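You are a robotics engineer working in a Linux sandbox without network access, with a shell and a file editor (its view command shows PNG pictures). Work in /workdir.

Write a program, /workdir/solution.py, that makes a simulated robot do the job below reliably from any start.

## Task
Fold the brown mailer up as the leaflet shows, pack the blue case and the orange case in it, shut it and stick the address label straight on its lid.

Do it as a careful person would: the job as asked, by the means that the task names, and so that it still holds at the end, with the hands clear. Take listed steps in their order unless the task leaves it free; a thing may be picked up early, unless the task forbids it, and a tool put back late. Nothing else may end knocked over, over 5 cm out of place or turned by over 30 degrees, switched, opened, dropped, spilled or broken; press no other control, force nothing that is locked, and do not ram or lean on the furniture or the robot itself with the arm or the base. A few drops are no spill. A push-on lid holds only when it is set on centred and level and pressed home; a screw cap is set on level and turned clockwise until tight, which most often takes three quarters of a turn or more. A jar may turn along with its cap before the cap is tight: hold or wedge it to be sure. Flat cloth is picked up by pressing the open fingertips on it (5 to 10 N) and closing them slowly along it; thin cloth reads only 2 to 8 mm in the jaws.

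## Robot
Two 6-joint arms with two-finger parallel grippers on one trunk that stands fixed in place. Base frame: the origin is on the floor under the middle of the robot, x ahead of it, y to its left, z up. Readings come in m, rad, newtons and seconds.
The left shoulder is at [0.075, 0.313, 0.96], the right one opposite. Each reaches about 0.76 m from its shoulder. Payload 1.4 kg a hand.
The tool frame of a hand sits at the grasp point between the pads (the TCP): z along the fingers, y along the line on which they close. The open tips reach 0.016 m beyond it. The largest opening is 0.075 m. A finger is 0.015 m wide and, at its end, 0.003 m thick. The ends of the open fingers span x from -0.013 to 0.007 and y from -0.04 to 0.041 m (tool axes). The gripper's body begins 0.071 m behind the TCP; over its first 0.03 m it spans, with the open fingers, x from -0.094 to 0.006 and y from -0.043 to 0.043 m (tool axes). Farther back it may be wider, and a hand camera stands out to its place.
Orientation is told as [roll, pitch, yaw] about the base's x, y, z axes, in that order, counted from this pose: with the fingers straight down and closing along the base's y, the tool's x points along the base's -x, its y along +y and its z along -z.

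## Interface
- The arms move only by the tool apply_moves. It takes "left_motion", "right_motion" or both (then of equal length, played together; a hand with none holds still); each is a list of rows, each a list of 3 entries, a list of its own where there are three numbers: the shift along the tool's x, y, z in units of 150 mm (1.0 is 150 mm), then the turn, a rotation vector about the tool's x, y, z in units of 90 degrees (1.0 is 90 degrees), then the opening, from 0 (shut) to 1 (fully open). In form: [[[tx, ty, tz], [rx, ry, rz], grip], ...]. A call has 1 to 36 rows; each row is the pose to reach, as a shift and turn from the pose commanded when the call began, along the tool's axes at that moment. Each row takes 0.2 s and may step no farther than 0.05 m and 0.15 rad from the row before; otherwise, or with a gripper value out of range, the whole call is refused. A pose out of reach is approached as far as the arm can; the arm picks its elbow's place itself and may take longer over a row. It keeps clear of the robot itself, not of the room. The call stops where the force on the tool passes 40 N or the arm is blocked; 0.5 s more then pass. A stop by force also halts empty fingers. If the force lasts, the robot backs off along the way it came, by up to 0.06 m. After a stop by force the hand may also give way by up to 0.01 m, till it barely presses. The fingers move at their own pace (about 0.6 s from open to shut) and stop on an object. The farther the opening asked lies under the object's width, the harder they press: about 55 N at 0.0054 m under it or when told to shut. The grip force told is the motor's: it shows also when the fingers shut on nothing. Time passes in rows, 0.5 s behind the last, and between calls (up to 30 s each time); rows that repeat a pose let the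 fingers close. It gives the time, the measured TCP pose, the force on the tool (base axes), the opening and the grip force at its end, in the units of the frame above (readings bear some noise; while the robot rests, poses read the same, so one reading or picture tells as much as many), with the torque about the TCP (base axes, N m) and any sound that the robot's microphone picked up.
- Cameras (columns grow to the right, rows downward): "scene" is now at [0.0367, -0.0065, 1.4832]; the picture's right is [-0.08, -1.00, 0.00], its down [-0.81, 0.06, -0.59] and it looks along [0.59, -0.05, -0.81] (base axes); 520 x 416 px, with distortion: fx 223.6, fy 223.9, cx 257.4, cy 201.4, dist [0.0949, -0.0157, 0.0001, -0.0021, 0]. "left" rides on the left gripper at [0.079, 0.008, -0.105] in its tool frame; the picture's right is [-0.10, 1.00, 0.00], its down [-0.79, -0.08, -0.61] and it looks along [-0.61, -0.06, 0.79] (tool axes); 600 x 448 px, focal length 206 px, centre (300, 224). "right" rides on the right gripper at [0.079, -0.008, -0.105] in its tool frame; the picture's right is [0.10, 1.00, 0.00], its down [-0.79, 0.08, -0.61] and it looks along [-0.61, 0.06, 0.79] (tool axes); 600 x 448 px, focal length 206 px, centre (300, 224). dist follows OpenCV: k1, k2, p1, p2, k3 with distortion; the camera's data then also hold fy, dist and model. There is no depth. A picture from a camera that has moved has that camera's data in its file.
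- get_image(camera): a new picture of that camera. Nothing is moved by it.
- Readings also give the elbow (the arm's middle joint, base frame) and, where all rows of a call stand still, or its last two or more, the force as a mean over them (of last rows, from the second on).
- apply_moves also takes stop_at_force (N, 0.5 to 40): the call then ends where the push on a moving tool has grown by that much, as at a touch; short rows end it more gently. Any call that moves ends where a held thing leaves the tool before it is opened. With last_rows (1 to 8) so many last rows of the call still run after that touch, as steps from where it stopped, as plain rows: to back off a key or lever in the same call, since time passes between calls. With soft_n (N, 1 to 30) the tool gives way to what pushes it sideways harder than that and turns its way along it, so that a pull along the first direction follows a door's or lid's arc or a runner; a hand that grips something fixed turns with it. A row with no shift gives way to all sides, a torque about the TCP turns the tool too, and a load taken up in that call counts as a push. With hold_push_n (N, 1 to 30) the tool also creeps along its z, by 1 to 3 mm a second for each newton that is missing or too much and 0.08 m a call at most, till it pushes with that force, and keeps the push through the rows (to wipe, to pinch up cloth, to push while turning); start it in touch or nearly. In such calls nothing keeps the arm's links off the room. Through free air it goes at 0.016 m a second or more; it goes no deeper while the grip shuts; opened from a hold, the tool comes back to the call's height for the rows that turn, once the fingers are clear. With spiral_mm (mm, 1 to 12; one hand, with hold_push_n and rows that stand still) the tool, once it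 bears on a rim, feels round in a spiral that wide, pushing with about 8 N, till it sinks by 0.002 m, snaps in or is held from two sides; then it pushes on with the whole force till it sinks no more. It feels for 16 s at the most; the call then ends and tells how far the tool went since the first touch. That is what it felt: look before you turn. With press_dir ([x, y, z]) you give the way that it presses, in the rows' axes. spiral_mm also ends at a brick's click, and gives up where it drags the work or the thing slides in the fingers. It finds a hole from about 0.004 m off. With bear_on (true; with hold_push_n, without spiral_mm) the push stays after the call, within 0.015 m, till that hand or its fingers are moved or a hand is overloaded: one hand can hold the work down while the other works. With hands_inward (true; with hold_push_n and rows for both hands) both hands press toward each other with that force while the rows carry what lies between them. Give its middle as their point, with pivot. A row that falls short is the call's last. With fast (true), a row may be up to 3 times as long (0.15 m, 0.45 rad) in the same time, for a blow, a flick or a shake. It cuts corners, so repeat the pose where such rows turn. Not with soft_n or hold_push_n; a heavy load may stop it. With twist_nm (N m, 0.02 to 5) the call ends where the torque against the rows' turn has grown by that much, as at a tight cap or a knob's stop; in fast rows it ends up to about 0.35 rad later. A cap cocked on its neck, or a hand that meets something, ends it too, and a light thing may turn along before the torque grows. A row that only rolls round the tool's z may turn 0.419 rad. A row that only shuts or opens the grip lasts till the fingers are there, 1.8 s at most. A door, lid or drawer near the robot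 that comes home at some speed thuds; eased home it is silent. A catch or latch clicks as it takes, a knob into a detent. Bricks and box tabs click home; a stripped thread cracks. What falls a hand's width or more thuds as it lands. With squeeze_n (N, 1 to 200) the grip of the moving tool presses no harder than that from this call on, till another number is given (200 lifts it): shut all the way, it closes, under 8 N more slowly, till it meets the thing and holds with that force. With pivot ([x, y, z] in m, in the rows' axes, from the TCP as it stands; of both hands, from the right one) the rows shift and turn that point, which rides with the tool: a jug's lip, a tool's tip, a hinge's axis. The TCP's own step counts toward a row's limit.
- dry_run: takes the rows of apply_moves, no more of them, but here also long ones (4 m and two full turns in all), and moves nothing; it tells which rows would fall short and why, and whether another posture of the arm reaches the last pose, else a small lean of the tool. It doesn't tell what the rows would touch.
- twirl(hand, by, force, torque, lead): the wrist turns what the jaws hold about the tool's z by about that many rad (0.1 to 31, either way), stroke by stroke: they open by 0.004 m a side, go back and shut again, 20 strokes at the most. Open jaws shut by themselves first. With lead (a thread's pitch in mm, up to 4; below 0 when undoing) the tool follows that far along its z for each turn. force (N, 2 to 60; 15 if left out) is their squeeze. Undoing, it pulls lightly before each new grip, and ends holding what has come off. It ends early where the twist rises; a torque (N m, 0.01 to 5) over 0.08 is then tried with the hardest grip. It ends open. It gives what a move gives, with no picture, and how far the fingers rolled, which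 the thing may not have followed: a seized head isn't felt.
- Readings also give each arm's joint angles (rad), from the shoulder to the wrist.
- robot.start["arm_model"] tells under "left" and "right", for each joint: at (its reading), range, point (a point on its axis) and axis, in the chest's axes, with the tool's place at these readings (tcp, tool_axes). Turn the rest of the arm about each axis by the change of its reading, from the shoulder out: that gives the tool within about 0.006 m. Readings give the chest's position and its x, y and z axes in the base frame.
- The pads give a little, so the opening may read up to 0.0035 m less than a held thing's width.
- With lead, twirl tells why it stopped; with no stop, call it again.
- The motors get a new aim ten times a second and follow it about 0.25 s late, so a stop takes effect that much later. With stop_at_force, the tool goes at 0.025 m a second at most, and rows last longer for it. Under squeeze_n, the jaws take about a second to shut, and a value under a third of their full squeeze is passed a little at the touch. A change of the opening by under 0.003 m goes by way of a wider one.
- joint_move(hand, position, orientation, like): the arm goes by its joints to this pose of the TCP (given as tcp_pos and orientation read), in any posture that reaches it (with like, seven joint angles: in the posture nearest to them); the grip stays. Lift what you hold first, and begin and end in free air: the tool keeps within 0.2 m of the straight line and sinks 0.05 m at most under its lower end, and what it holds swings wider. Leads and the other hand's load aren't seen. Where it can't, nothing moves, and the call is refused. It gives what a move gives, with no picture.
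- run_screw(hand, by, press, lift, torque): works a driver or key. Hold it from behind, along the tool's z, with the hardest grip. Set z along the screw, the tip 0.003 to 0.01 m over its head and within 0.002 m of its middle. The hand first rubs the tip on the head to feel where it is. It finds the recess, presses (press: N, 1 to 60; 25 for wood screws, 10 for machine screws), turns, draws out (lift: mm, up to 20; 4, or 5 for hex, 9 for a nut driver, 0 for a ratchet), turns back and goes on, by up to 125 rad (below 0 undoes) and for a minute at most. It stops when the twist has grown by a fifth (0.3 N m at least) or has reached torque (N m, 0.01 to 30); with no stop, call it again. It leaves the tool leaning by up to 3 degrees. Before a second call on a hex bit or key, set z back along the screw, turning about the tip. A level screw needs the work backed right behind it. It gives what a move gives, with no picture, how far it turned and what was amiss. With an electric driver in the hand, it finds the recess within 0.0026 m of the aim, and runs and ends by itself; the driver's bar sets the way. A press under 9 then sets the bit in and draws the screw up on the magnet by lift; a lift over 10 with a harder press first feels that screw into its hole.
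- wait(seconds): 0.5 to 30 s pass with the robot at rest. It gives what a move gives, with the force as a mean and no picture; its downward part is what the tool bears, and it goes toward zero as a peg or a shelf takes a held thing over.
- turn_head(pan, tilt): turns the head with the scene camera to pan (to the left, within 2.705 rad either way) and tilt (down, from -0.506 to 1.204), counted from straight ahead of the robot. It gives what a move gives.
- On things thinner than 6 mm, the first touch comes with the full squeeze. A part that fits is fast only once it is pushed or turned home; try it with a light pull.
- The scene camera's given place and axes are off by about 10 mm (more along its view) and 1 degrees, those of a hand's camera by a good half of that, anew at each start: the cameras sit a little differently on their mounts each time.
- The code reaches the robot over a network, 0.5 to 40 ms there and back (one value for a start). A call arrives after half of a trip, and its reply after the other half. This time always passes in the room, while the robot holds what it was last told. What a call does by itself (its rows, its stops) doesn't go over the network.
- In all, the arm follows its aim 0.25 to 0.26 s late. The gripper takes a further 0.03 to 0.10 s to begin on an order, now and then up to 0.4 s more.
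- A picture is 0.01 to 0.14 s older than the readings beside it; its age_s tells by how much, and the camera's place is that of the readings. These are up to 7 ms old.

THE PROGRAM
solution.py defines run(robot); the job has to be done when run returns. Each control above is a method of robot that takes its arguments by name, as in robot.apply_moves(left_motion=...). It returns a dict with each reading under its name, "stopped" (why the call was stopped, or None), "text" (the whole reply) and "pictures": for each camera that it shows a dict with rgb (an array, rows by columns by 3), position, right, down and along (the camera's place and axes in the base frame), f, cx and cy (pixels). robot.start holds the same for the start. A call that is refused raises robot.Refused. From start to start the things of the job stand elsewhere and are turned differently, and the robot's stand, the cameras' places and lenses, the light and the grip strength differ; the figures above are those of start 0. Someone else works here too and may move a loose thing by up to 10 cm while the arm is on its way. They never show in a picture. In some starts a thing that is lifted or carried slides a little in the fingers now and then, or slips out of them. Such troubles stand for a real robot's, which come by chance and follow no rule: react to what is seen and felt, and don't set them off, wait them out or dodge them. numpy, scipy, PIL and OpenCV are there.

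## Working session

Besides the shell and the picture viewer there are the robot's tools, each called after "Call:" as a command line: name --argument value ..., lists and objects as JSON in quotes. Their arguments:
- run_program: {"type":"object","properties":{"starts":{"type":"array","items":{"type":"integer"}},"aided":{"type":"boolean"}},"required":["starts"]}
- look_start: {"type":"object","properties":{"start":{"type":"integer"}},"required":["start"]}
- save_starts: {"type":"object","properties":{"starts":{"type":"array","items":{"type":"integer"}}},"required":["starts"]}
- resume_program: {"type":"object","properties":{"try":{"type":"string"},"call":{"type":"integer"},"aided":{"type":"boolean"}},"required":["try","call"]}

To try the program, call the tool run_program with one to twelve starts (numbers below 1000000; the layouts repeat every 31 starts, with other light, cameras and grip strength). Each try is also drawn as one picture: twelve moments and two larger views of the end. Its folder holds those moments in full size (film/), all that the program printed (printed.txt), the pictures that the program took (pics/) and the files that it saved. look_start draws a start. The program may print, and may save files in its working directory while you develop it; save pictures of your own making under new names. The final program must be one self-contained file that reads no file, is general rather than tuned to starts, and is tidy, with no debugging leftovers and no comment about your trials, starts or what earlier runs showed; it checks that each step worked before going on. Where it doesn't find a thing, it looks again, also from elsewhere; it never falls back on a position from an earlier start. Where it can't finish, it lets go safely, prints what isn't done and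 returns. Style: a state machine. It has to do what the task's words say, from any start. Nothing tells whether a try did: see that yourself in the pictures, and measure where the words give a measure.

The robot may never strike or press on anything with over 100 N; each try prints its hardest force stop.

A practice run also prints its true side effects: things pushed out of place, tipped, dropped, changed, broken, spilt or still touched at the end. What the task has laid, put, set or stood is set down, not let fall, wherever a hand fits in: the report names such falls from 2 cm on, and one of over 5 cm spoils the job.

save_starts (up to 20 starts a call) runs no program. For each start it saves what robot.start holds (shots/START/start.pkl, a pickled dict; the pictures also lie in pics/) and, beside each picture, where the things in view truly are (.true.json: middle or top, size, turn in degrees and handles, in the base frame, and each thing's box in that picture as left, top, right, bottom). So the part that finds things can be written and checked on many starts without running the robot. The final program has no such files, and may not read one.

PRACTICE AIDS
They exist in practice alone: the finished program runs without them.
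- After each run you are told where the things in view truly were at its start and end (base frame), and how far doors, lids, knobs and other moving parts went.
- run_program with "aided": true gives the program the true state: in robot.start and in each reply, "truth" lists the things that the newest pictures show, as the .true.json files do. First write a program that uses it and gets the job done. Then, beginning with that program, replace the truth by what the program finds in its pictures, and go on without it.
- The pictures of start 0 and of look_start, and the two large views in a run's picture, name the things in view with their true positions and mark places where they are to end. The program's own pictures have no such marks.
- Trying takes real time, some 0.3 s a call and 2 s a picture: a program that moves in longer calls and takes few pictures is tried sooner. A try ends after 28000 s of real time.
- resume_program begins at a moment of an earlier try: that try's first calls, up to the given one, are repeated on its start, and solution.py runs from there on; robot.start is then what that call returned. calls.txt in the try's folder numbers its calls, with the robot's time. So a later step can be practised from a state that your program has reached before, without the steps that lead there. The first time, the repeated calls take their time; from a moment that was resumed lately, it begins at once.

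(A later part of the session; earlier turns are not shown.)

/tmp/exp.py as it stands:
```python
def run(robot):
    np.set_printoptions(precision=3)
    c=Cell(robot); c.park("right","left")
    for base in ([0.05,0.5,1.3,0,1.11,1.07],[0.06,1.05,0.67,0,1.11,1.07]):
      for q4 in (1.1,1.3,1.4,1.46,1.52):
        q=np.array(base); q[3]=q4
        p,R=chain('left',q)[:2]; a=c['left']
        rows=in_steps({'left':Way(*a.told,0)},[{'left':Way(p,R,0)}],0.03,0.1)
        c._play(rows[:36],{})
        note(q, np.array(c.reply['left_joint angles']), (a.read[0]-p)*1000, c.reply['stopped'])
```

```bash
cd /workdir; wc -l src/*; cat mk.sh; cat src/j_job.py
```

```text
   112 src/a_geom.py
   188 src/b_rig.py
   180 src/c_model.py
   112 src/d_plan.py
   275 src/e_see.py
   237 src/f_cell.py
   141 src/g_poses.py
   230 src/h_layout.py
   333 src/i_skills.py
   438 src/j_job.py
  2246 total
#!/bin/bash
# development build: library + hooks + stdin
cd /workdir; cat - > /tmp/exp.py; cat src/[a-y]_*.py dev/hooks.py /tmp/exp.py > solution.py; python -c "compile(open('solution.py').read(),'s','exec')"


# ---------------------------------------------------------------- the job, as a state machine

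class Job(Skills):
    """Each state is a method that does one step, checks it and names the next state."""

    def __init__(self, robot):
        super().__init__(robot)
        self.grasp = FRONT_GRASP
        self.packed = []

    # ------------------------------------------------------------ getting ready

    def look_round(self):
        self.take(self.robot.turn_head(pan=0.0, tilt=1.0))
        self.park("right", "left")
        view = self.look()
        fit = self.find_blank(view, LOOSE)
        self.mailer = fit.thing
        if self.sight_blank(view) is None:
            raise Trouble("the flat mailer isn't to be seen")
        self.survey(view)
        self.calibrate()
        self.survey(self.look())
        x, y, yaw = STATIONS["closing"][0]
        self.choose_label_hold([Mailer(x=x, y=y, yaw=yaw + turn) for turn in (-10, 0, 10)])
        for name in STATIONS:
            self.choose_station(name, but=CASES)
        return "clear_cases"

    def clear_cases(self):
        self.measure()
        for name in CASES:
            self.spot_case(name)
        balls = self.work_balls()
        for name in sorted(CASES, key=lambda name: self.cases[name]["x"]):
            room = (self.cases[name].distance(balls[:, :3]) - balls[:, 3]).min()
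            if room < 0.012:
                place, better = self.parking_place(name, balls)
                if better > room + 0.004:
                    self.move_case(name, place)
        self.park()
        for name in CASES:
            self.spot_case(name)
        return "slide_blank"

    def slide_blank(self):
        self.measure()
        for _ in range(9):
            if apart(self.mailer, self.stations["scoop"]) < 0.014:
                return "pinch_side"
            self.slide_stroke(self.slide_path()[1])
        raise Trouble("the blank doesn't slide to its place")

    # ------------------------------------------------------------ front and back wall

    def touch_end(self, m, tilt, grip):
        """Run the left hand's outer fingertip along the table up to the end of the left side. Gives the blank as it is felt there."""
        def way(r, **more):
            return end_way(m, 0, r, tilt, grip, **more)

        self.run("left", way(125, above=8), way(124, above=2), way(124, down=4), step=0.007, ramp=2)
        self.run("left", way(115, inward=4, down=4), step=0.007, ramp=1.5, rest=1)
        miss = m.own(self["left"].tip(finger_toward(way(0).R, -EZ))) + [FLOOR_X + 114, 0, 0]
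        dev_side('touch %s' % miss)  #DEV
        x, y, z = m.at(np.clip(miss[0], -6, 6), 0, np.clip(miss[2], -4, 4))
        return m.but(x=x, y=y, z=z - TABLE)

    def scoop_side(self, m):
        """Curl the end up by the friction of a pad on its edge, till it stays off the table; then slide the pad under it and pinch."""
        for tilt, lifts in ((10, (2, 10)), (14, (2, 10, 20, 31))):
            felt = self.touch_end(m, tilt, 0.55)
            self.run("left", end_way(felt, 0, 115, tilt, 0.55, inward=4), end_way(felt, 2, 115, tilt, 0.55, inward=4), step=0.005, ramp=1.5)
            self.run("left", *[end_way(felt, lift, 114, tilt, 0.55, inward=3.5, up=0.5) for lift in lifts[1:]], step=0.009, rest=len(lifts) // 2)
            dev_side('up')  #DEV
            self.run("left", end_way(felt, lifts[-1] / 3, 115, tilt, 0.55, inward=1.5), end_way(felt, lifts[-1] / 3, 127, tilt, 0.55), step=0.012)
            dev_side('off')  #DEV
        self.run("left", end_way(felt, 0, 125, 25, 0.36, above=4), end_way(felt, 0, 123, 25, 0.36, down=2), end_way(felt, 0, 114, 25, 0.36, inward=2.5, down=2), step=0.007, ramp=1.5)
        dev_side('in')  #DEV
        self.run("left", end_way(felt, 5, 112, 35, 0.36, inward=2.5), end_way(felt, 9, 106, 50, 0.36, inward=2.5), end_way(felt, 12, 96, 62, 0.3, inward=2.5, up=0.3), step=0.007, rest=1)
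        dev_side('under')  #DEV
        R = self["left"].goal.R
        finger = finger_toward(R, -EZ)
        tip = self["left"].tip(finger)
        self.run("left", at_tip(tip, R, 0.3, finger, m.way(1, 0, 0.5)), at_tip(tip, R, 0.04, finger, 0.5 * EZ))
        return self.shut("left") > 1.2

    def pinch_side(self):
        """Work a finger under the end of the left side, which is limp enough for that, while the right hand holds the blank."""
        m = self.mailer
        point = m.at(40, -10, 3)
        R = self.best_axes("right", [(m, point + EZ * 0.001, end_way(m, 0, 123, 10, 0.6))], ("floor", "table"), m.R @ heading(-20, 62, 0, -1), (0, 15, 28, 40))
        self.go("left", end_way(m, 0, 123, 10, 0.6, above=25))
        self.go("right", at_tip(point + EZ * 0.025, R))
        m = self.confirm()
        self.press_on(at_tip(m.at(40, -10, 3), R), "right", 16)
        for _ in range(4):
            if self.scoop_side(m):
                break
            self.run("left", end_way(m, 12, 130, 50, 0.55), end_way(m, 6, 125, 10, 0.55), step=0.02)
        else:
            raise Trouble("the left hand doesn't get under the blank")
        self.lift_off("right")
        return "take_front"

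    def take_front(self):
        """Lift the blank by its left side, and hand its front wall to the right hand."""
        self.park("right")
        self.mailer = hanging(self.stations["handover"])
        start, end = self["left"].goal, lifted_way(self.mailer)
        self.run("left", start.but(EZ * 0.03), start.toward(end, 0.25).but(EZ * 0.02), end, step=0.02)
        self.wait(1)
        sway = {"x": 0.012, "y": 0.012, "yaw": 5, "roll": 5, "pitch": 5, "back": 2, "left outer": 6, "left inner": 8}
        self.go("right", front_way(self.measure(sway).but(front=4), FRONT_GRASP).back(0.055, 0.9))
        way = front_way(self.measure(sway).but(front=4), FRONT_GRASP)
        self.run("right", way.back(0.04, 0.9), way.but(grip=0.9), step=0.015)
        self.run("right", way.but(grip=0.16), rest=1)
        if self.shut("right") < 1.2:
            raise Trouble("the right hand missed the front wall")
        self.let_go("left", 0.6, 0.05)
        return "raise_floor"

    def measure_grasp(self, free, cameras=("scene",)):
        """See the mailer, and with it where the right hand holds the front wall."""
        R, t = self.measure(free, cameras).frames["front"]
        (x, y, _), fingers = (self["right"].tip() - t) @ R * 1000, self["right"].pose[1][:, 2] @ R
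        self.grasp = x, -FLOOR_Y - y, np.degrees(np.arctan2(-fingers[0], fingers[1]))
        note("grasp", np.array(self.grasp))  #DEV

    def hold_front(self, *steps, **options):
        """Take the front wall through (mailer, push) pairs."""
        self.run("right", *[front_way(m, self.grasp, push) for m, push in steps], **options)
        self.mailer = steps[-1][0]
        if self["right"].gap < 0.0012:
            raise Trouble("the front wall has slipped out of the right hand")

    def raise_floor(self):
        """Stand the floor up about the back crease, while the left hand holds the back wall down."""
        self.hold_front((self.stations["raising"].but(plate=20, front=8, z=0.008), (0, 0)), step=0.015)
        self.mailer = self.stations["raising"].but(propped=1, pitch=-16, back=7, front=9)
        self.measure_grasp({"pitch": 4, "roll": 3, "front": 4, "back": 4})
        m = self.stations["raising"].but(plate=20, front=8)
        point = m.at(-25, 80, 3)
        scenes = [(m.but(plate=a), point + EZ * 0.001, front_way(m.but(plate=a), self.grasp)) for a in (20, 82)]
        R = self.best_axes("left", scenes, ("back", "lid", "table"), m.R @ aim(lean(15, 126), rot_z(200 * DEG)[:, 0]), (0, 15, 28, 40))
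        self.go("left", at_tip(point + EZ * 0.04, R))
        self.run_both({"left": at_tip(point + EZ * 0.014, R), "right": front_way(m, self.grasp)}, step=0.012)
        self.press_on(at_tip(point, R), "left", 16)
        self.mailer = m.but(plate=22, front=5)
        self.measure_grasp({"plate": 3, "front": 4, "lid": 3})
        m = self.mailer.but(front=3, lid=0)
        for plate in (35, 60, 82):
            c, s = np.cos(plate * DEG), np.sin(plate * DEG)
            self.hold_front((m.but(plate=plate), (2 * s + plate / 20 * c, 2 * c - plate / 20 * s)), step=0.015)
        self.lift_off("left", 0.02)
        self.park("left")
        return "crease_back"

    def crease_back(self):
        """Turn the blank to where the right hand can bend the back crease right over, and then to where its sides are folded."""
        m, there = self.mailer.but(yaw=wrap(self.mailer["yaw"], 360), front=2), self.stations["creasing"]
        self.hold_front((m.but(plate=76, z=0.005), (0, 0)), *[(spun(m, there, t).but(plate=76 + 10 * t, z=0.008), (0, 0)) for t in np.linspace(0, 1, 7)])
        for plate, push in ((88, (0, -2)), (95, (1.5, -6)), (108, (1, -6)), (120, (0, -6)), (132, (-1, -5)), (143, (-1.5, -4))):
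            self.hold_front((there.but(plate=plate), push), step=0.012)
        self.hold_front((there.but(plate=151), (-1.5, -4)))
        self.wait(20)
        self.hold_front((there.but(plate=120), (0, -3)), (there.but(plate=100, z=0.008), (0, 0)))
        m = self.stations["left"]
        self.hold_front(*[(swung_back(there, m, t), (0, 0)) for t in np.linspace(0, 1, 6)])
        self.hold_front((m.but(plate=36, front=4, z=0.004), (0, 0)), (m.but(plate=20, front=24), (0, -2)), (m.but(front=52), (0, -3)),
                        (m.but(front=75), (0, -4)), (m.but(front=92), (0, -5)), step=0.015)
        self.fold(back=78, front=90)
        self.measure_grasp({"back": 8, "lid": 3, "front": 3})
        return "left_ears"

    # ------------------------------------------------------------ the sides

    def fold_ears(self, hand):
        s = -SIDE[hand]
        for wall, k in (("back", 1), ("front", -1)):
            usual = aim(lean(40, 90 - 90 * s - 25 * k * s), -s * EX)
            self.overbend(hand, "%s %s ear" % (hand, wall), (s * (EAR_X + 31), k * (FLOOR_Y + 27)), 158, 1.3, usual, (20, 30, 40, 50, 60),
                          [self.mailer.but(back=92)] * (wall == "back"))

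    def left_ears(self):
        self.hold_front((self.mailer.but(front=92), (0, -12)), ramp=4)
        self.fold_ears("left")
        self.measure({"back": 6, "lid": 3})
        return "left_side"

    def under_side(self, hand, tipped):
        """Tip the box with the other hand, so that a fingertip gets under a side that lies flat, and set it down again."""
        m, other = self.mailer, OTHER[hand]
        self.go(hand, side_way(m, hand, 0, 0, 60, r=76, y=-20, off=0, above=20))
        hold = self.ease(other)
        self.run(other, tipped(hold, 1), step=0.02)
        self.run(hand, side_way(m, hand, 0, 0, 60, r=36, y=-20, off=0, above=13), step=0.015)
        self.run_both({hand: [side_way(m, hand, 20, 0, 60, y=-16, press=1), side_way(m, hand, 25, 0, 59, press=1.3), side_way(m, hand, 30, 0, 56, press=1.3)],
                       other: [tipped(hold, 0.5), hold, hold.but(push=-14 * EZ)]}, step=0.012, ramp=5)

    def stand_side(self, hand, **options):
        m = self.mailer
        self.run(hand, side_way(m, hand, 50, 0, 42, press=1.2), side_way(m, hand, 70, 0, 25, press=1.3), side_way(m, hand, 90, 5, 10, press=1.5), step=0.012, **options)

    def nudge_back(self):
        """Push the back wall upright by the lid's left wing; it has sagged since it was creased."""
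        m = self.mailer
        states = [m.but(back=angle) for angle in (m["back"] - 10, m["back"], 86, 96)]
        spots = [state.on("left wing", -88, 140, -6) for state in states]
        scenes = [(max(state, m, key=lambda m: m["back"]), point, None) for state, (point, _) in zip(states, spots)]
        R = self.best_axes("left", scenes, ("left wing",), m.R @ aim(lean(45, 170), -EY), (20, 30, 40, 50, 60))
        ways = [at_tip(point, R, push=Q[:, 2] * force) for (point, Q), force in zip(spots, (0, 0.2, 0.5, 0.8))]
        self.go("left", ways[0])
        self.run("left", *ways[1:], step=0.015, rest=2)
        self.run("left", ways[2].back(0), ways[1].back(0), ways[1].back(0).but(m.way(-0.05, 0, 0)), step=0.015)
        self.fold(back=85)

    def roll_side(self, hand):
        """Roll a side over the ears and squeeze it, till the tab of its inner wall is in the floor."""
        m = self.mailer
        self.stand_side(hand)
        self.run(hand, side_way(m, hand, 92, 30, 5, r=36, off=4, press=2), step=0.012)
        for rolled, r, outside, pull in ((60, 34, 0, (-2, -2)), (80, 34, 18, (-1.5, -3)), (95, 34, 16, (-1.5, -3.5)), (112, 34, 12, (-1.5, -4)),
                                         (128, 35, 2, (-1, -4)), (150, 39, 2, (0, -2)), (162, 44, 2, (0, -1))):
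            inside = abs(m.own(side_way(m, hand, 92, rolled, 0, r, off=0).tip)[0])
            grip = (85 + outside - inside) / 75 if outside else 0.6
            self.run(hand, side_way(m, hand, 92, rolled, 0, r, off=0, grip=grip, pull=pull), step=0.012)
        self.fold(side_done(hand))

    def seat_side(self, hand):
        """Squeeze a rolled side lightly and stroke it downward, till the tab of its inner wall clicks into the floor."""
        way, clicks = side_grip(self.mailer, hand).but(EZ * 0.003), self.clicks
        self.run(hand, way, rest=6, squeeze_n=20, step=0.005)
        width = self[hand].gap
        note('grip', self.reply[hand + '_grip_force']); dev_side('shut')  #DEV
        if not 0.005 < width < 0.014:
            raise Trouble("the %s side didn't roll over" % hand)
        for pinch in (0.0002, 0.0006, 0.001):
            light = way.but(grip=(width - pinch) / OPENING)
            self.run(hand, light.but(grip=0.18), light, rest=3, squeeze_n=200)
            note('grip', self.reply[hand + '_grip_force']); dev_side('light')  #DEV
            self.run(hand, light.but(push=-14 * EZ), light.but(-EZ * 0.011, push=-14 * EZ), ramp=4, step=0.003, rest=2)
            note('grip', self.reply[hand + '_grip_force']); dev_side('down')  #DEV
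            self.run(hand, light.but(-EZ * 0.008), ramp=8)
            self.run(hand, way.but(-EZ * 0.008, grip=0.18), rest=1)
            self.run(hand, way.but(grip=0.18), step=0.005)
            if self.clicks > clicks:
                return
        raise Trouble("the tab of the %s side didn't click home" % hand)

    def left_side(self):
        self.under_side("left", lambda hold, share: hold.but(EZ * 0.04 * share))
        m = self.measure({"back": 4, "left outer": 10} | self.side_guess("left", 30))
        self.stand_side("left", rest=3)
        self.run("left", side_way(m, "left", 60, 0, 30), side_way(m, "left", 35, 0, 50), side_way(m, "left", 35, 0, 50, r=80), step=0.015)
        self.fold(side_folds("left", 50, 0))
        self.nudge_back()
        m = self.mailer
        self.go("left", side_way(m, "left", 35, 0, 50, r=80))
        self.run("left", side_way(m, "left", 35, 0, 50))
        self.roll_side("left")
        self.seat_side("left")
        return "swap_hands"

    def side_guess(self, hand, outer):
        self.fold(side_folds(hand, outer, 0))
        return {hand + " inner": 8}

    def swap_hands(self):
        """Hold the box by its finished side, and carry it to where the right hand has room."""
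        self.shut("left", 50, side_grip(self.mailer, "left"))
        self.let_go("right", 0.25, 0.07)
        self.fold(front=83)
        self.go("right", PARK["right"].but([0.05, 0.12, 0]))
        self.carry_box(self.stations["right"])
        self.run("left", self["left"].goal.but(push=-12 * EZ), ramp=4)
        self.measure({"back": 3, "lid": 3})
        return "right_side"

    def right_side(self):
        self.fold_ears("right")
        m = self.measure({"back": 3, "lid": 3})
        self.under_side("right", lambda hold, share: turned(hold, m.at(-85, 0, 0), m.way(0, -12 * DEG * share, 0)).but(push=-3 * EZ))
        self.measure({"back": 3, "right outer": 10} | self.side_guess("right", 30))
        self.roll_side("right")
        self.seat_side("right")
        self.let_go("right", 0.4, 0.08)
        self.park("right")
        self.choose_station("closing")
        self.carry_box(self.stations["closing"])
        self.let_go("left", 0.45, 0.08)
        self.fold(BOXED)
        return "pack"

    # ------------------------------------------------------------ packing and closing

    def pack(self):
        self.park()
        for name, x in zip(sorted(CASES), (30, -30)):
            if name not in self.packed:
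                self.spot_case(name)
                self.measure({"back": 3, "lid": 3})
                case = self.take_case(name)
                self.run("left", case_grip(case, 0).but(EZ * 0.075), step=0.025)
                m = self.confirm({"back": 3, "lid": 3})

                def way(y, z, grip=0.0):
                    return case_grip(Case(x=m.at(x, y, 0)[0], y=m.at(x, y, 0)[1], z=z / 1000, yaw=m["yaw"]), grip)

                self.go("left", way(-8, 76))
                self.run("left", way(6, 62), way(6, 40), way(4, 10), way(4, 3).but(push=-1.5 * EZ), step=0.012, rest=1)
                self.run("left", way(4, 3, 0.69), rest=1, squeeze_n=200)
                self.run("left", way(2, 30, 0.69), way(-8, 85, 0.69), step=0.02)
                self.packed.append(name)
                self.park("left")
        return "fold_wings"

    def hold_flap(self, hand):
        way = flap_grip(self.mailer.but(flap=max(10, self.mailer["flap"])), hand, 25, 14, 0.8)
        self.go(hand, way.back(0.06))
        self.run(hand, way, step=0.015)
        self.fold(lid=-1, flap=28)
        if self.shut(hand, 40, flap_grip(self.mailer, hand, 20, 12, 0)) < 1.2:
            raise Trouble("the %s hand missed the tuck flap" % hand)
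        self.run(hand, flap_grip(self.mailer, hand, 20, 12, 0, (0, -3)))

    def measure_lid(self):
        """See the box with its lid standing open, and how far its wings are folded."""
        wings = {hand + " wing": (0, 30, 60, 95) for hand in HANDS}
        return self.measure({"back": 3, "lid": 4, "flap": 8} | dict.fromkeys(wings, 10), guesses=wings)

    def fold_wings(self):
        """Fold each wing of the lid in, while the other hand steadies the lid by its tuck flap."""
        for turn, hand in enumerate(("right", "left") * 3):
            s, wing = -SIDE[hand], hand + " wing"
            enough = 94 if turn < 4 else 90
            if self.measure_lid()[wing] < enough:
                self.hold_flap(OTHER[hand])
                m = self.measure({"back": 3, "lid": 5, "flap": 8})
                self.overbend(hand, wing, (s * (LID_X + 32), 160), 178, 2.2, aim(lean(60, 90 - 100 * s), -s * EX), (30, 45, 60, 75),
                              counter=self[OTHER[hand]].goal.but(push=m.way(0, -2.5, -3)))
                self.park(hand)
                self.let_go(OTHER[hand], 0.8, 0.07)
                self.fold(lid=0, flap=8, back=83)
                self.park()
            elif self.mailer[OTHER[hand] + " wing"] >= enough:
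                self.fold(WINGS_IN)
                return "bend_flap"
        raise Trouble("the lid's wings don't stay folded")

    def bend_flap(self):
        """Crease the tuck flap with the right hand."""
        self.hold_flap("right")
        m = self.mailer.but(back=81)
        for lid, tilt in ((-8, 35), (-18, 55), (-22, 72), (-24, 85)):
            self.run("right", flap_grip(m.but(lid=lid, flap=tilt + 9 - lid), "right", tilt, 12, 0, (0.5, -5)), step=0.015)
        self.run("right", flap_grip(m.but(back=83, lid=-3, flap=65), "right", 55, 12, 0), step=0.02)
        self.let_go("right", 0.8, 0.07)
        self.fold(back=83, lid=0, flap=56)
        self.park("right")
        self.measure({"back": 3, "lid": 4, "flap": 10})
        return "tuck_lid"

    def tuck_lid(self):
        """Hold the flap bent between the left fingertips and bring the lid down, then press it shut with the right hand."""
        m = self.mailer.but(back=83, lid=0)
        self.go("left", flap_press(m, 5, 1, off=25))
        self.run("left", flap_press(m, 5, 1, off=4), step=0.01)
        for lid, flap, tilt, grip, press, down in ((5, m["flap"] + 16, 5, 1, 0.3, 1.5), (8, 95, 0, 0.9, 1, 2), (8, 112, 0, 0.65, 1.3, 2)):
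            self.run("left", flap_press(m.but(lid=lid, flap=flap), tilt, grip, press=press, down=down), step=0.01)
        for back, lid, flap, tilt, down, forward in ((84, 8, 130, 0, 2, 0), (85, 10, 140, 0, 2, 0), (90, 20, 140, 8, 3, 0.5), (90, 32, 140, 16, 3, 0.5), (90, 45, 132, 20, 2.5, 0),
                                                     (90, 56, 120, 20, 2.5, 0), (90, 65, 110, 20, 2.5, 0), (90, 73, 104, 20, 2.5, 0)):
            self.run("left", flap_span(m.but(back=back, lid=lid, flap=flap), tilt, 32 if lid < 60 else 26, down, forward), step=0.01)
        self.mailer = m = m.but(lid=84, flap=86)
        self.go("right", lid_press(m, off=25), margin=0.005)
        self.run("right", lid_press(m, off=4), lid_press(m, press=3), step=0.008)
        way = self["left"].goal.back(0, 0.9)
        self.run("left", way.but(m.way(0, -0.012, 0.006)), way.but(m.way(-0.02, -0.015, 0.06)), step=0.01)
        self.park("left")
        self.run("right", lid_press(m.but(lid=90), press=3), lid_press(m.but(lid=95), press=4), lid_press(m.but(lid=97), press=6), step=0.008, rest=1)
        way = self["right"].goal
        self.run("right", way.but(m.way(0, -0.008, 0), push=m.way(0, -2.5, -6)), step=0.004, rest=2)
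        self.lift_off("right", 0.05)
        self.fold(SHUT)
        self.park()
        self.measure({"back": 3, "lid": 5})
        return "take_label"

    # ------------------------------------------------------------ the label

    def take_label(self):
        self.find_label(self.look())
        self.choose_label_hold([self.mailer])

        def way(y, z, grip):
            return label_way(self.label, self.label_hold, (0, y, z), grip, self.label_rise)

        self.go("right", way(-62, 13, 0.5))
        fit = Fit(self.label, [self.look("right")], {"x": 0.004, "y": 0.004, "yaw": 3}, "bright")
        note("label", self.label, fit); compare(self)  #DEV
        self.run("right", way(-24, 1, 0.5), step=0.01)
        self.shut("right", 20, way(-11 - 13 * np.cos(self.label_rise * DEG), 13 * np.sin(self.label_rise * DEG), 0))
        self.run("right", *[way(y, z, 0) for y, z in ((-22, 15), (-20, 25), (-14, 45), (-10, 75))], step=0.005)
        self.look(); self.look("right")  #DEV
        return "stick_label"

    def stick_label(self):
        m = self.measure()

        def way(y, z, rise=25, grip=0.0, down=0):
            return label_way(m, self.label_hold, (LABEL_X, y, z), grip, rise, down)

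        self.go("right", way(-8, 120, 30))
        self.look(); self.look("right")  #DEV
        self.run("right", way(-8, 95, 30), way(-9, 87, 30), step=0.006)
        self.run("right", way(-13, 76, 27), way(-14, 67), way(-14, 62, down=1), step=0.004, rest=1)
        self.go("left", wipe_way(m, LABEL_X, 30, 85), margin=0.008)
        self.run("left", wipe_way(m, LABEL_X, 30, 64), wipe_way(m, LABEL_X, 30, 58, 2), wipe_way(m, LABEL_X, 30, 58, 6), step=0.006, rest=1)
        self.run("right", way(-14, 67, grip=0.16), rest=1, squeeze_n=200)
        self.run("right", way(-35, 68, grip=0.16), way(-50, 80, grip=0.16), step=0.004)
        self.park("right")
        self.run("left", wipe_way(m, LABEL_X, 5, 58, 6), wipe_way(m, LABEL_X, -24, 58, 6), step=0.006)
        self.lift_off("left", 0.05)
        self.park()
        self.look()
        return None

    def work(self, state="look_round"):
        while state:
            dev_state(self, state)  #DEV
            try:
                state = getattr(self, state)()
            except Moved as trouble:
                note("MOVED", trouble)  #DEV
                if state not in ("clear_cases", "slide_blank", "pack"):
                    raise
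                self.park()
```

```bash
cd /workdir; cat src/i_skills.py
```

```text
# ---------------------------------------------------------------- small skills that the steps share

class Moved(Trouble):
    """A thing isn't where it was a moment ago."""


def apart(a, b):
    """About how far the rim of a thing is from where it was."""
    return np.linalg.norm(a.middle - b.middle) + 0.1 * abs(wrap(a["yaw"] - b["yaw"], 360)) * DEG


class Skills(Layout):
    def __init__(self, robot):
        super().__init__(robot)
        self.set_down = None

    def fold(self, changes=None, **more):
        self.mailer = self.mailer.but(changes, **more)

    def measure(self, free=None, guesses=(), camera="scene"):
        """Lay the mailer as it is believed to be onto a new picture, and keep the result if it fits.
        guesses holds, for each part that is in doubt, a list of the folds that it may have."""
        view = self.look(camera)

        def fitted(m):
            for options in guesses:
                m = max((m.but(folds) for folds in options), key=view.filling)
            return Fit(m, [view], LOOSE | (free or {}))

        fit = fitted(self.mailer)
        if fit.share < 0.7:
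            m = fit.thing
            rough, _ = search(view, m, view.evidence("card"), range(-40, 41, 5),
                              (m["x"] - 0.13, m["x"] + 0.13), (m["y"] - 0.13, m["y"] + 0.13))
            fit = max(fit, fitted(rough), key=lambda fit: fit.count)
        dev_fit(self, fit, free, [view])  #DEV
        if fit.share < 0.55 or fit.count < 25:
            raise Trouble("the mailer doesn't look as it should")
        self.mailer = fit.thing
        return self.mailer

    def confirm(self, free=None):
        """Make sure that the mailer has stayed in its place while the hands came near."""
        before = self.mailer
        if apart(self.measure(free), before) > 0.012:
            raise Moved("the mailer has been moved")
        return self.mailer

    def best_axes(self, hand, scenes, touching, usual, tilts):
        """Axes for a closed hand whose tip is to follow some points: (mailer, point, way of the other hand) for each moment."""
        spaces = [self.space(hand, m, other) for m, _, other in scenes]

        def gaps(R):
            ways = [at_tip(point, R) for _, point, _ in scenes]
            for way, (m, _, _) in zip(ways, scenes):
                yield min(0.2 * self[hand].joint_margin(way), clearing(way, m, touching[0]) + 0.008)
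            for space, way in zip(spaces, ways):
                yield min(gap + 0.014 * (name in touching) for name, gap in space.gaps(way).items())

        R, room = best_of([(0.003 * np.linalg.norm(R - usual), R) for _, R in leanings(tilts)], gaps, 0.012)
        note("axes", hand, touching[0], "room %.0f off %.0f" % (room * 1000, np.linalg.norm(rotvec(usual.T @ R)) / DEG))  #DEV
        if room < -0.004:
            raise Trouble("the %s hand has no room at the %s" % (hand, touching[0]))
        return R

    def press_on(self, way, hand, force):
        """Come down on a waypoint gently from just above it, and bear on it."""
        self.run(hand, way.but(EZ * 0.01), way.but(EZ * 0.004), way, way.but(push=-2 * EZ), way.but(push=-force * EZ), step=0.008, ramp=3)
        excess = np.linalg.norm(self[hand].force) - 26
        note("press", force, self[hand].force)  #DEV
        if excess > 0:
            self.run(hand, way.but(push=-max(force - excess, 0.6 * force) * EZ))

    def ease(self, hand):
        """Take the push off a hand; gives its waypoint."""
        way = self[hand].goal.but(push=(0, 0, 0))
        self.run(hand, way, ramp=5)
        return way

    def lift_off(self, hand, height=0.03):
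        self.run(hand, self.ease(hand).but(EZ * height))

    def let_go(self, hand, grip, distance):
        way = self.ease(hand)
        self.run(hand, way.but(grip=grip), rest=1, squeeze_n=200)
        self.run(hand, way.back(distance, grip))

    def shut(self, hand, squeeze=200, way=None, between=(1.2, 4)):
        """Close the jaws. Tells whether they hold something whose width is between two figures (mm)."""
        arm = self[hand]
        self.run(hand, (way or arm.goal).but(grip=0), rest=2, squeeze_n=squeeze)
        arm.holds = arm.gap if between[0] < arm.gap * 1000 < between[1] else 0.0
        return arm.holds > 0

    def lag(self, hand):
        """How far the fingertips are from where they were sent."""
        return np.linalg.norm(self[hand].tip() - self[hand].goal.tip)

    def withdraw(self, hand):
        """Let go and draw a hand back from the work, whatever it was doing."""
        arm = self[hand]
        if not self.parked(hand):
            start = arm.now.but(grip=min(1.0, arm.gap / OPENING + 0.15 * (arm.gap > 0.001)))
            space = self.space(hand, but=("mailer",))
            ends = [start.back(back).but(EZ * up) for back, up in ((0.06, 0), (0.04, 0.03), (0, 0.05), (0.02, 0.01))]
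            end = max(ends, key=lambda way: min(space.gap(way), 0.005))
            arm.holds = 0.0
            self.move({hand: [arm.now.but(grip=arm.goal.grip), start, start, end]}, step=0.02, ramp=5, squeeze_n=200)
            self.park(hand)

    def follow(self, hand, steps, limit):
        """Lead a hand through (waypoint, panel axes) pairs, adding up to a limit the force that its lag shows to be missing.
        Tells whether it kept up."""
        extra = np.zeros(3)
        for way, Q in steps:
            self.run(hand, way.but(push=way.push + Q @ extra), step=0.015)
            if self.lag(hand) > 0.021:
                return False
            extra += 0.7 * Q.T @ self[hand].stiffness(way) @ (way.tip - self[hand].tip())
            extra *= min(1, limit / np.linalg.norm(extra))
        return self.lag(hand) < 0.012

    def overbend(self, hand, panel, spot, top, force, usual, tilts, other_states=(), counter=None):
        """Push a small panel round its crease with the closed fingertips, far enough for it to stay upright.
        With counter, the other hand pushes back at the end."""
        m = self.mailer

        def on(angle, m=m):
            point, Q = m.but({panel: angle}).on(panel, *spot, -4.5)
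            return point + EZ * 0.006 * (angle < -20), Q

        angles = (-30, 0, 35, 70, 105, 135, top)
        scenes = [(state.but({panel: max(a, 0)}), on(a, state)[0], None) for state in (m, *other_states) for a in angles]
        R = self.best_axes(hand, scenes, (panel, "lid") if "wing" in panel else (panel,), m.R @ usual, tilts)

        def way(angle, share=0.0):
            point, Q = on(angle)
            return at_tip(point, R, push=Q[:, 2] * force * share)

        self.go(hand, way(-33))
        self.run(hand, way(-5), way(12, 0.8), way(30, 1), step=0.012)
        if not self.follow(hand, [(way(a, 1), on(a)[1]) for a in (60, 90, 120, 140, top, top)], limit=2):
            self.run(hand, self[hand].now.but(grip=0), way(20), way(20).back(0.03), step=0.015)
            raise Trouble("the %s is stuck" % panel)
        if counter:
            self.run_both({hand: way(top, 1.6), OTHER[hand]: counter})
        self.wait(2)
        dev_moved(self, {}, True)  #DEV
        if counter:
            self.run_both({hand: way(top, 0.8), OTHER[hand]: counter.but(push=-3 * EZ)})
        self.run(hand, way(130, 0.4), way(100), way(70), step=0.015)
        away = max((way(70).back(0.03), way(70).but(EZ * 0.03)), key=lambda way: min(self[hand].joint_margin(way), 0.05))
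        self.run(hand, away, step=0.015)
        self.fold({panel: 90})

    def take_side(self):
        """Take hold of the finished left side with the left hand."""
        way = side_grip(self.mailer, "left", 0.45)
        self.go("left", way.back(0.075))
        self.confirm()
        way = side_grip(self.mailer, "left", 0.45)
        self.run("left", way, step=0.02)
        if not self.shut("left", 50, between=(5, 16)):
            raise Trouble("the left hand didn't get hold of the side wall")

    def carry_box(self, to):
        """Set the box down elsewhere with the left hand, which holds its side."""
        start, end = side_grip(self.mailer, "left"), side_grip(to, "left")
        self.run("left", start, start.but(EZ * 0.012), end.but(EZ * 0.012), end, end.but(push=-4 * EZ), ramp=5, step=0.02)
        self.fold(x=to["x"], y=to["y"], yaw=to["yaw"])

    # ------------------------------------------------------------ the cases

    def spot_case(self, name):
        """Find a case with the scene camera, and failing that with the left hand's from above the table."""
        case = self.find_case(name, self.look())
        if case is None:
            self.park()
            case = self.find_case(name, self.look())
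        for x, y in ((0.35, 0.3), (0.45, 0.1)):
            if case is None:
                self.go("left", Way([x, y, 1.0], DOWN @ rot_y(-0.5), 1.0))
                case = self.find_case(name, self.look("left"))
        if case is None:
            raise Trouble("the %s case isn't to be seen" % name)
        self.cases[name] = case

    def case_hold(self, name, case, leans=CASE_LEANS):
        """The end (as the case named from it) and lean at which the left hand best takes a case, and the room that it has."""
        options = [(1e-4 * abs(forward - PACKING_LEAN), (case.but(yaw=case["yaw"] + turn), forward))
                   for turn in (0, 180) for forward in leans]
        hold, room = best_of(options, lambda hold: [self.case_room(name, hold[0], self.mailer, hold[1])], 0.015)
        return *hold, room

    def check_case(self, name, case):
        """See from close by where a case lies exactly."""
        seen = self.find_case(name, self.look("left"), (case["x"] - 0.03, case["x"] + 0.03), (case["y"] - 0.03, case["y"] + 0.03))
        if seen:
            seen = seen.but(yaw=case["yaw"] + wrap(seen["yaw"] - case["yaw"], 180))
        if not seen or apart(seen, case) > 0.025:
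            raise Moved("the %s case has been moved" % name)
        self.cases[name] = seen
        return seen

    def pull_case(self, name):
        """Draw a case that is hard to take hold of to a better place, with both fingertips on its top."""
        case, space = self.cases[name], self.space("left", but=(name, "other arm"))
        home = np.degrees(np.arctan2(*(shoulder("left") - case.middle)[1::-1]))
        things, rim = self.obstacles([name]).values(), rim_points(self.mailer, 0.01)

        def way(place, R, up=0.0, push=(0, 0, 0)):
            return at_tip(place.at(0, 0, 17) + EZ * up, rot_z((place["yaw"] - case["yaw"]) * DEG) @ R, 0.42, push=push)

        def gaps(option):
            R, place = option
            yield space.gap(way(case, R)) - 0.002
            yield space.gap(way(case, R, 0.04)) - 0.002
            yield space.gap(way(place, R)) - 0.002
            for step in (case.toward(place, t) for t in (0.4, 0.7, 1)):
                yield min(step.distance(rim).min(), *(thing.distance(rim_points(step) - EZ * 0.006).min() for thing in things)) + 0.004
            yield place["x"] - self.bench.edge - 0.035
            yield self.case_hold(name, place, CASE_LEANS[:3])[2] - 0.004

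        axes = [(1e-4 * tilt, aim(lean(tilt, home + side), rot_z((home + side) * DEG)[:, 0])) for tilt in (25, 40, 55) for side in (0, -30, 30)]
        places = [(0.03 * far + 5e-5 * (abs(turn) + abs(side)), case.but(x=case["x"] + far * np.cos((home + side) * DEG), y=case["y"] + far * np.sin((home + side) * DEG), yaw=case["yaw"] + turn))
                  for far in (0.03, 0.06, 0.09, 0.13, 0.17) for side in (0, -35, 35, -70, 70) for turn in (0, -30, 30)]
        (R, place), room = best_of([(a + b, (R, place)) for a, R in axes for b, place in places], gaps, 0.01)
        note("pull", name, case, place, "room %.0f" % (room * 1000))  #DEV
        if room < -0.004:
            raise Trouble("the %s case is out of reach" % name)
        self.go("left", way(case, R, 0.04))
        seen = self.check_case(name, case)
        case, place = seen, place.but(yaw=seen["yaw"] + place["yaw"] - case["yaw"])
        self.press_on(way(case, R), "left", 6)
        drag = 2.7 * unit(place.middle - case.middle) - 6 * EZ
        self.run("left", *[way(case.toward(place, t), R, push=drag) for t in np.linspace(0, 1, 6)], step=0.015, rest=1)
        self.run("left", way(place, R, push=-6 * EZ), way(place, R), way(place, R, 0.05))
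        self.cases[name] = place
        self.cases[name] = self.find_case(name, self.look("left"), (place["x"] - 0.06, place["x"] + 0.06), (place["y"] - 0.06, place["y"] + 0.06)) or place

    def take_case(self, name, case, forward):
        """Close the left hand on a case; gives the case as it lay."""
        self.go("left", case_grip(case, 0.9, forward).but(EZ * 0.05))
        case = self.check_case(name, case)
        self.run("left", case_grip(case, 0.9, forward), step=0.015)
        if not self.shut("left", 50, between=(38, 48)):
            raise Moved("the left hand missed the %s case" % name)
        self.set_down = case_grip(case, 0, forward)
        del self.cases[name]
        return case

    def move_case(self, name, balls, room):
        """Take a case out of some balls, if there is a place with more room than it has."""
        for _ in range(3):
            case, forward, reach = self.case_hold(name, self.cases[name])
            if reach > 0.004:
                break
            self.pull_case(name)
        place, better = self.parking_place(name, balls, forward)
        if better > room + 0.004:
            case = self.take_case(name, case, forward)
            start, end = (case_grip(c, 0, forward).but(EZ * 0.028) for c in (case, place))
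            self.run("left", start, *self.space("left").line(start, end), step=0.03)
            self.run("left", end.but(-EZ * 0.022), end.but(-EZ * 0.028, push=-1.5 * EZ), step=0.01, rest=1)
            self.run("left", end.but(-EZ * 0.028, 0.9), rest=1, squeeze_n=200)
            self.run("left", end.but(EZ * 0.022, 0.9))
            self.cases[name] = place

    def pack_case(self, name, x):
        """Lay a case into the open box, x from its middle."""
        case, forward, _ = self.case_hold(name, self.cases[name], [PACKING_LEAN])
        case = self.take_case(name, case, forward)
        self.run("left", case_grip(case, 0).but(EZ * 0.028), step=0.025)
        m = self.confirm({"back": 3, "lid": 3})

        def way(y, z, grip=0.0):
            return case_grip(Case(x=m.at(x, y, 0)[0], y=m.at(x, y, 0)[1], z=z / 1000, yaw=m["yaw"]), grip)

        self.run("left", case_grip(case, 0).but(EZ * 0.075), step=0.025)
        self.go("left", way(-8, 76))
        self.run("left", way(6, 62), way(6, 40), way(4, 10), way(4, 3).but(push=-1.5 * EZ), step=0.012, rest=1)
        self.run("left", way(4, 3, 0.69), rest=1, squeeze_n=200)
        self.run("left", way(2, 30, 0.69), way(-8, 85, 0.69), step=0.02)

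    def case_in_box(self, name, view):
        """Where a case lies flat on the floor of the box, in the box's own millimetres; None if it doesn't."""
        m = self.mailer
        start = Case(x=m["x"], y=m["y"], z=CARD, yaw=m["yaw"])
        rough, filled = search(view, start, view.evidence(name), range(-30, 31, 10), (m["x"] - 0.07, m["x"] + 0.07),
                               (m["y"] - 0.07, m["y"] + 0.07), height=0.015, step=0.003)
        x, y, _ = m.own(rough.middle)
        note("in box", name, "filled %.2f at %.0f %.0f %.0f" % (filled, x, y, wrap(rough["yaw"] - m["yaw"], 180))); compare(self)  #DEV
        return x if filled > 0.1 and abs(x) < 60 and abs(y) < 28 else None

    # ------------------------------------------------------------ sliding the flat blank

    def slide_stroke(self, to, force=6):
        """Slide the blank to another place under one fingertip of each hand."""
        m = self.mailer
        spots = [(x * s, y) for s in (1, -1) for x, y in ((110, 0), (110, 30), (110, -30), (170, 0), (100, -75), (55, -75), (100, 75),
                                                          (50, 130), (50, 175), (95, 160), (40, 222), (55, 0))] + [(0, -70), (0, 222), (0, 150)]

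        def way(hand, spot, t, z=3, down=0, drag=0):
            here, ahead = (blank_between(m, to, k).at(*spot, z) for k in (t, t + 0.01))
            return at_tip(here, aim(lean(20, SIDE[hand] * 135), -EX), push=down * (drag * unit(ahead - here + 1e-9) - EZ))

        def room(hand, spot):
            space, ways = self.space(hand, but=("mailer", "other arm")), [way(hand, spot, t) for t in (0, 0.5, 1)]
            return min(min(space.gap(w, ["table"]), w.tip[0] - self.bench.edge - 0.005) for w in ways)

        def spread(pair):
            return min(0.28, *((way("left", pair[0], t).p - way("right", pair[1], t).p)[1] for t in (0, 0.5, 1)))

        def ease(hand, spot):
            return min(0.25, *(self[hand].joint_margin(way(hand, spot, t)) for t in (0, 0.5, 1)))

        usable = [{spot: ease(hand, spot) for spot in spots if room(hand, spot) > 0.012} for hand in HANDS]
        pair = max(((a, b) for a in usable[0] for b in usable[1]), default=None,
                   key=lambda pair: spread(pair) + 0.4 * (usable[0][pair[0]] + usable[1][pair[1]]))
        if pair is None or spread(pair) < 0.1:
            raise Trouble("the hands find no places on the blank to slide it by")
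        chosen = dict(zip(HANDS, pair))
        for hand in sorted(HANDS, key=lambda h: SIDE[h] * (self[h].goal.p - way(h, chosen[h], 0).p)[1]):
            self.go(hand, way(hand, chosen[hand], 0, 35))
        m = self.confirm()
        n = int(max(np.linalg.norm(way(h, chosen[h], 1).p - way(h, chosen[h], 0).p) for h in HANDS) / 0.014) + 2
        self.run_both({h: [way(h, s, 0, 18), way(h, s, 0, 8), way(h, s, 0), way(h, s, 0, down=force)] for h, s in chosen.items()}, step=0.012)
        self.run_both({h: [way(h, s, t, down=force, drag=0.62) for t in np.linspace(0, 1, n)] for h, s in chosen.items()}, rest=1)
        self.run_both({h: [way(h, s, 1, down=force), way(h, s, 1), way(h, s, 1, 40)] for h, s in chosen.items()}, ramp=3)
        self.mailer = to
        self.measure({"x": 0.01, "y": 0.01, "yaw": 5})
```

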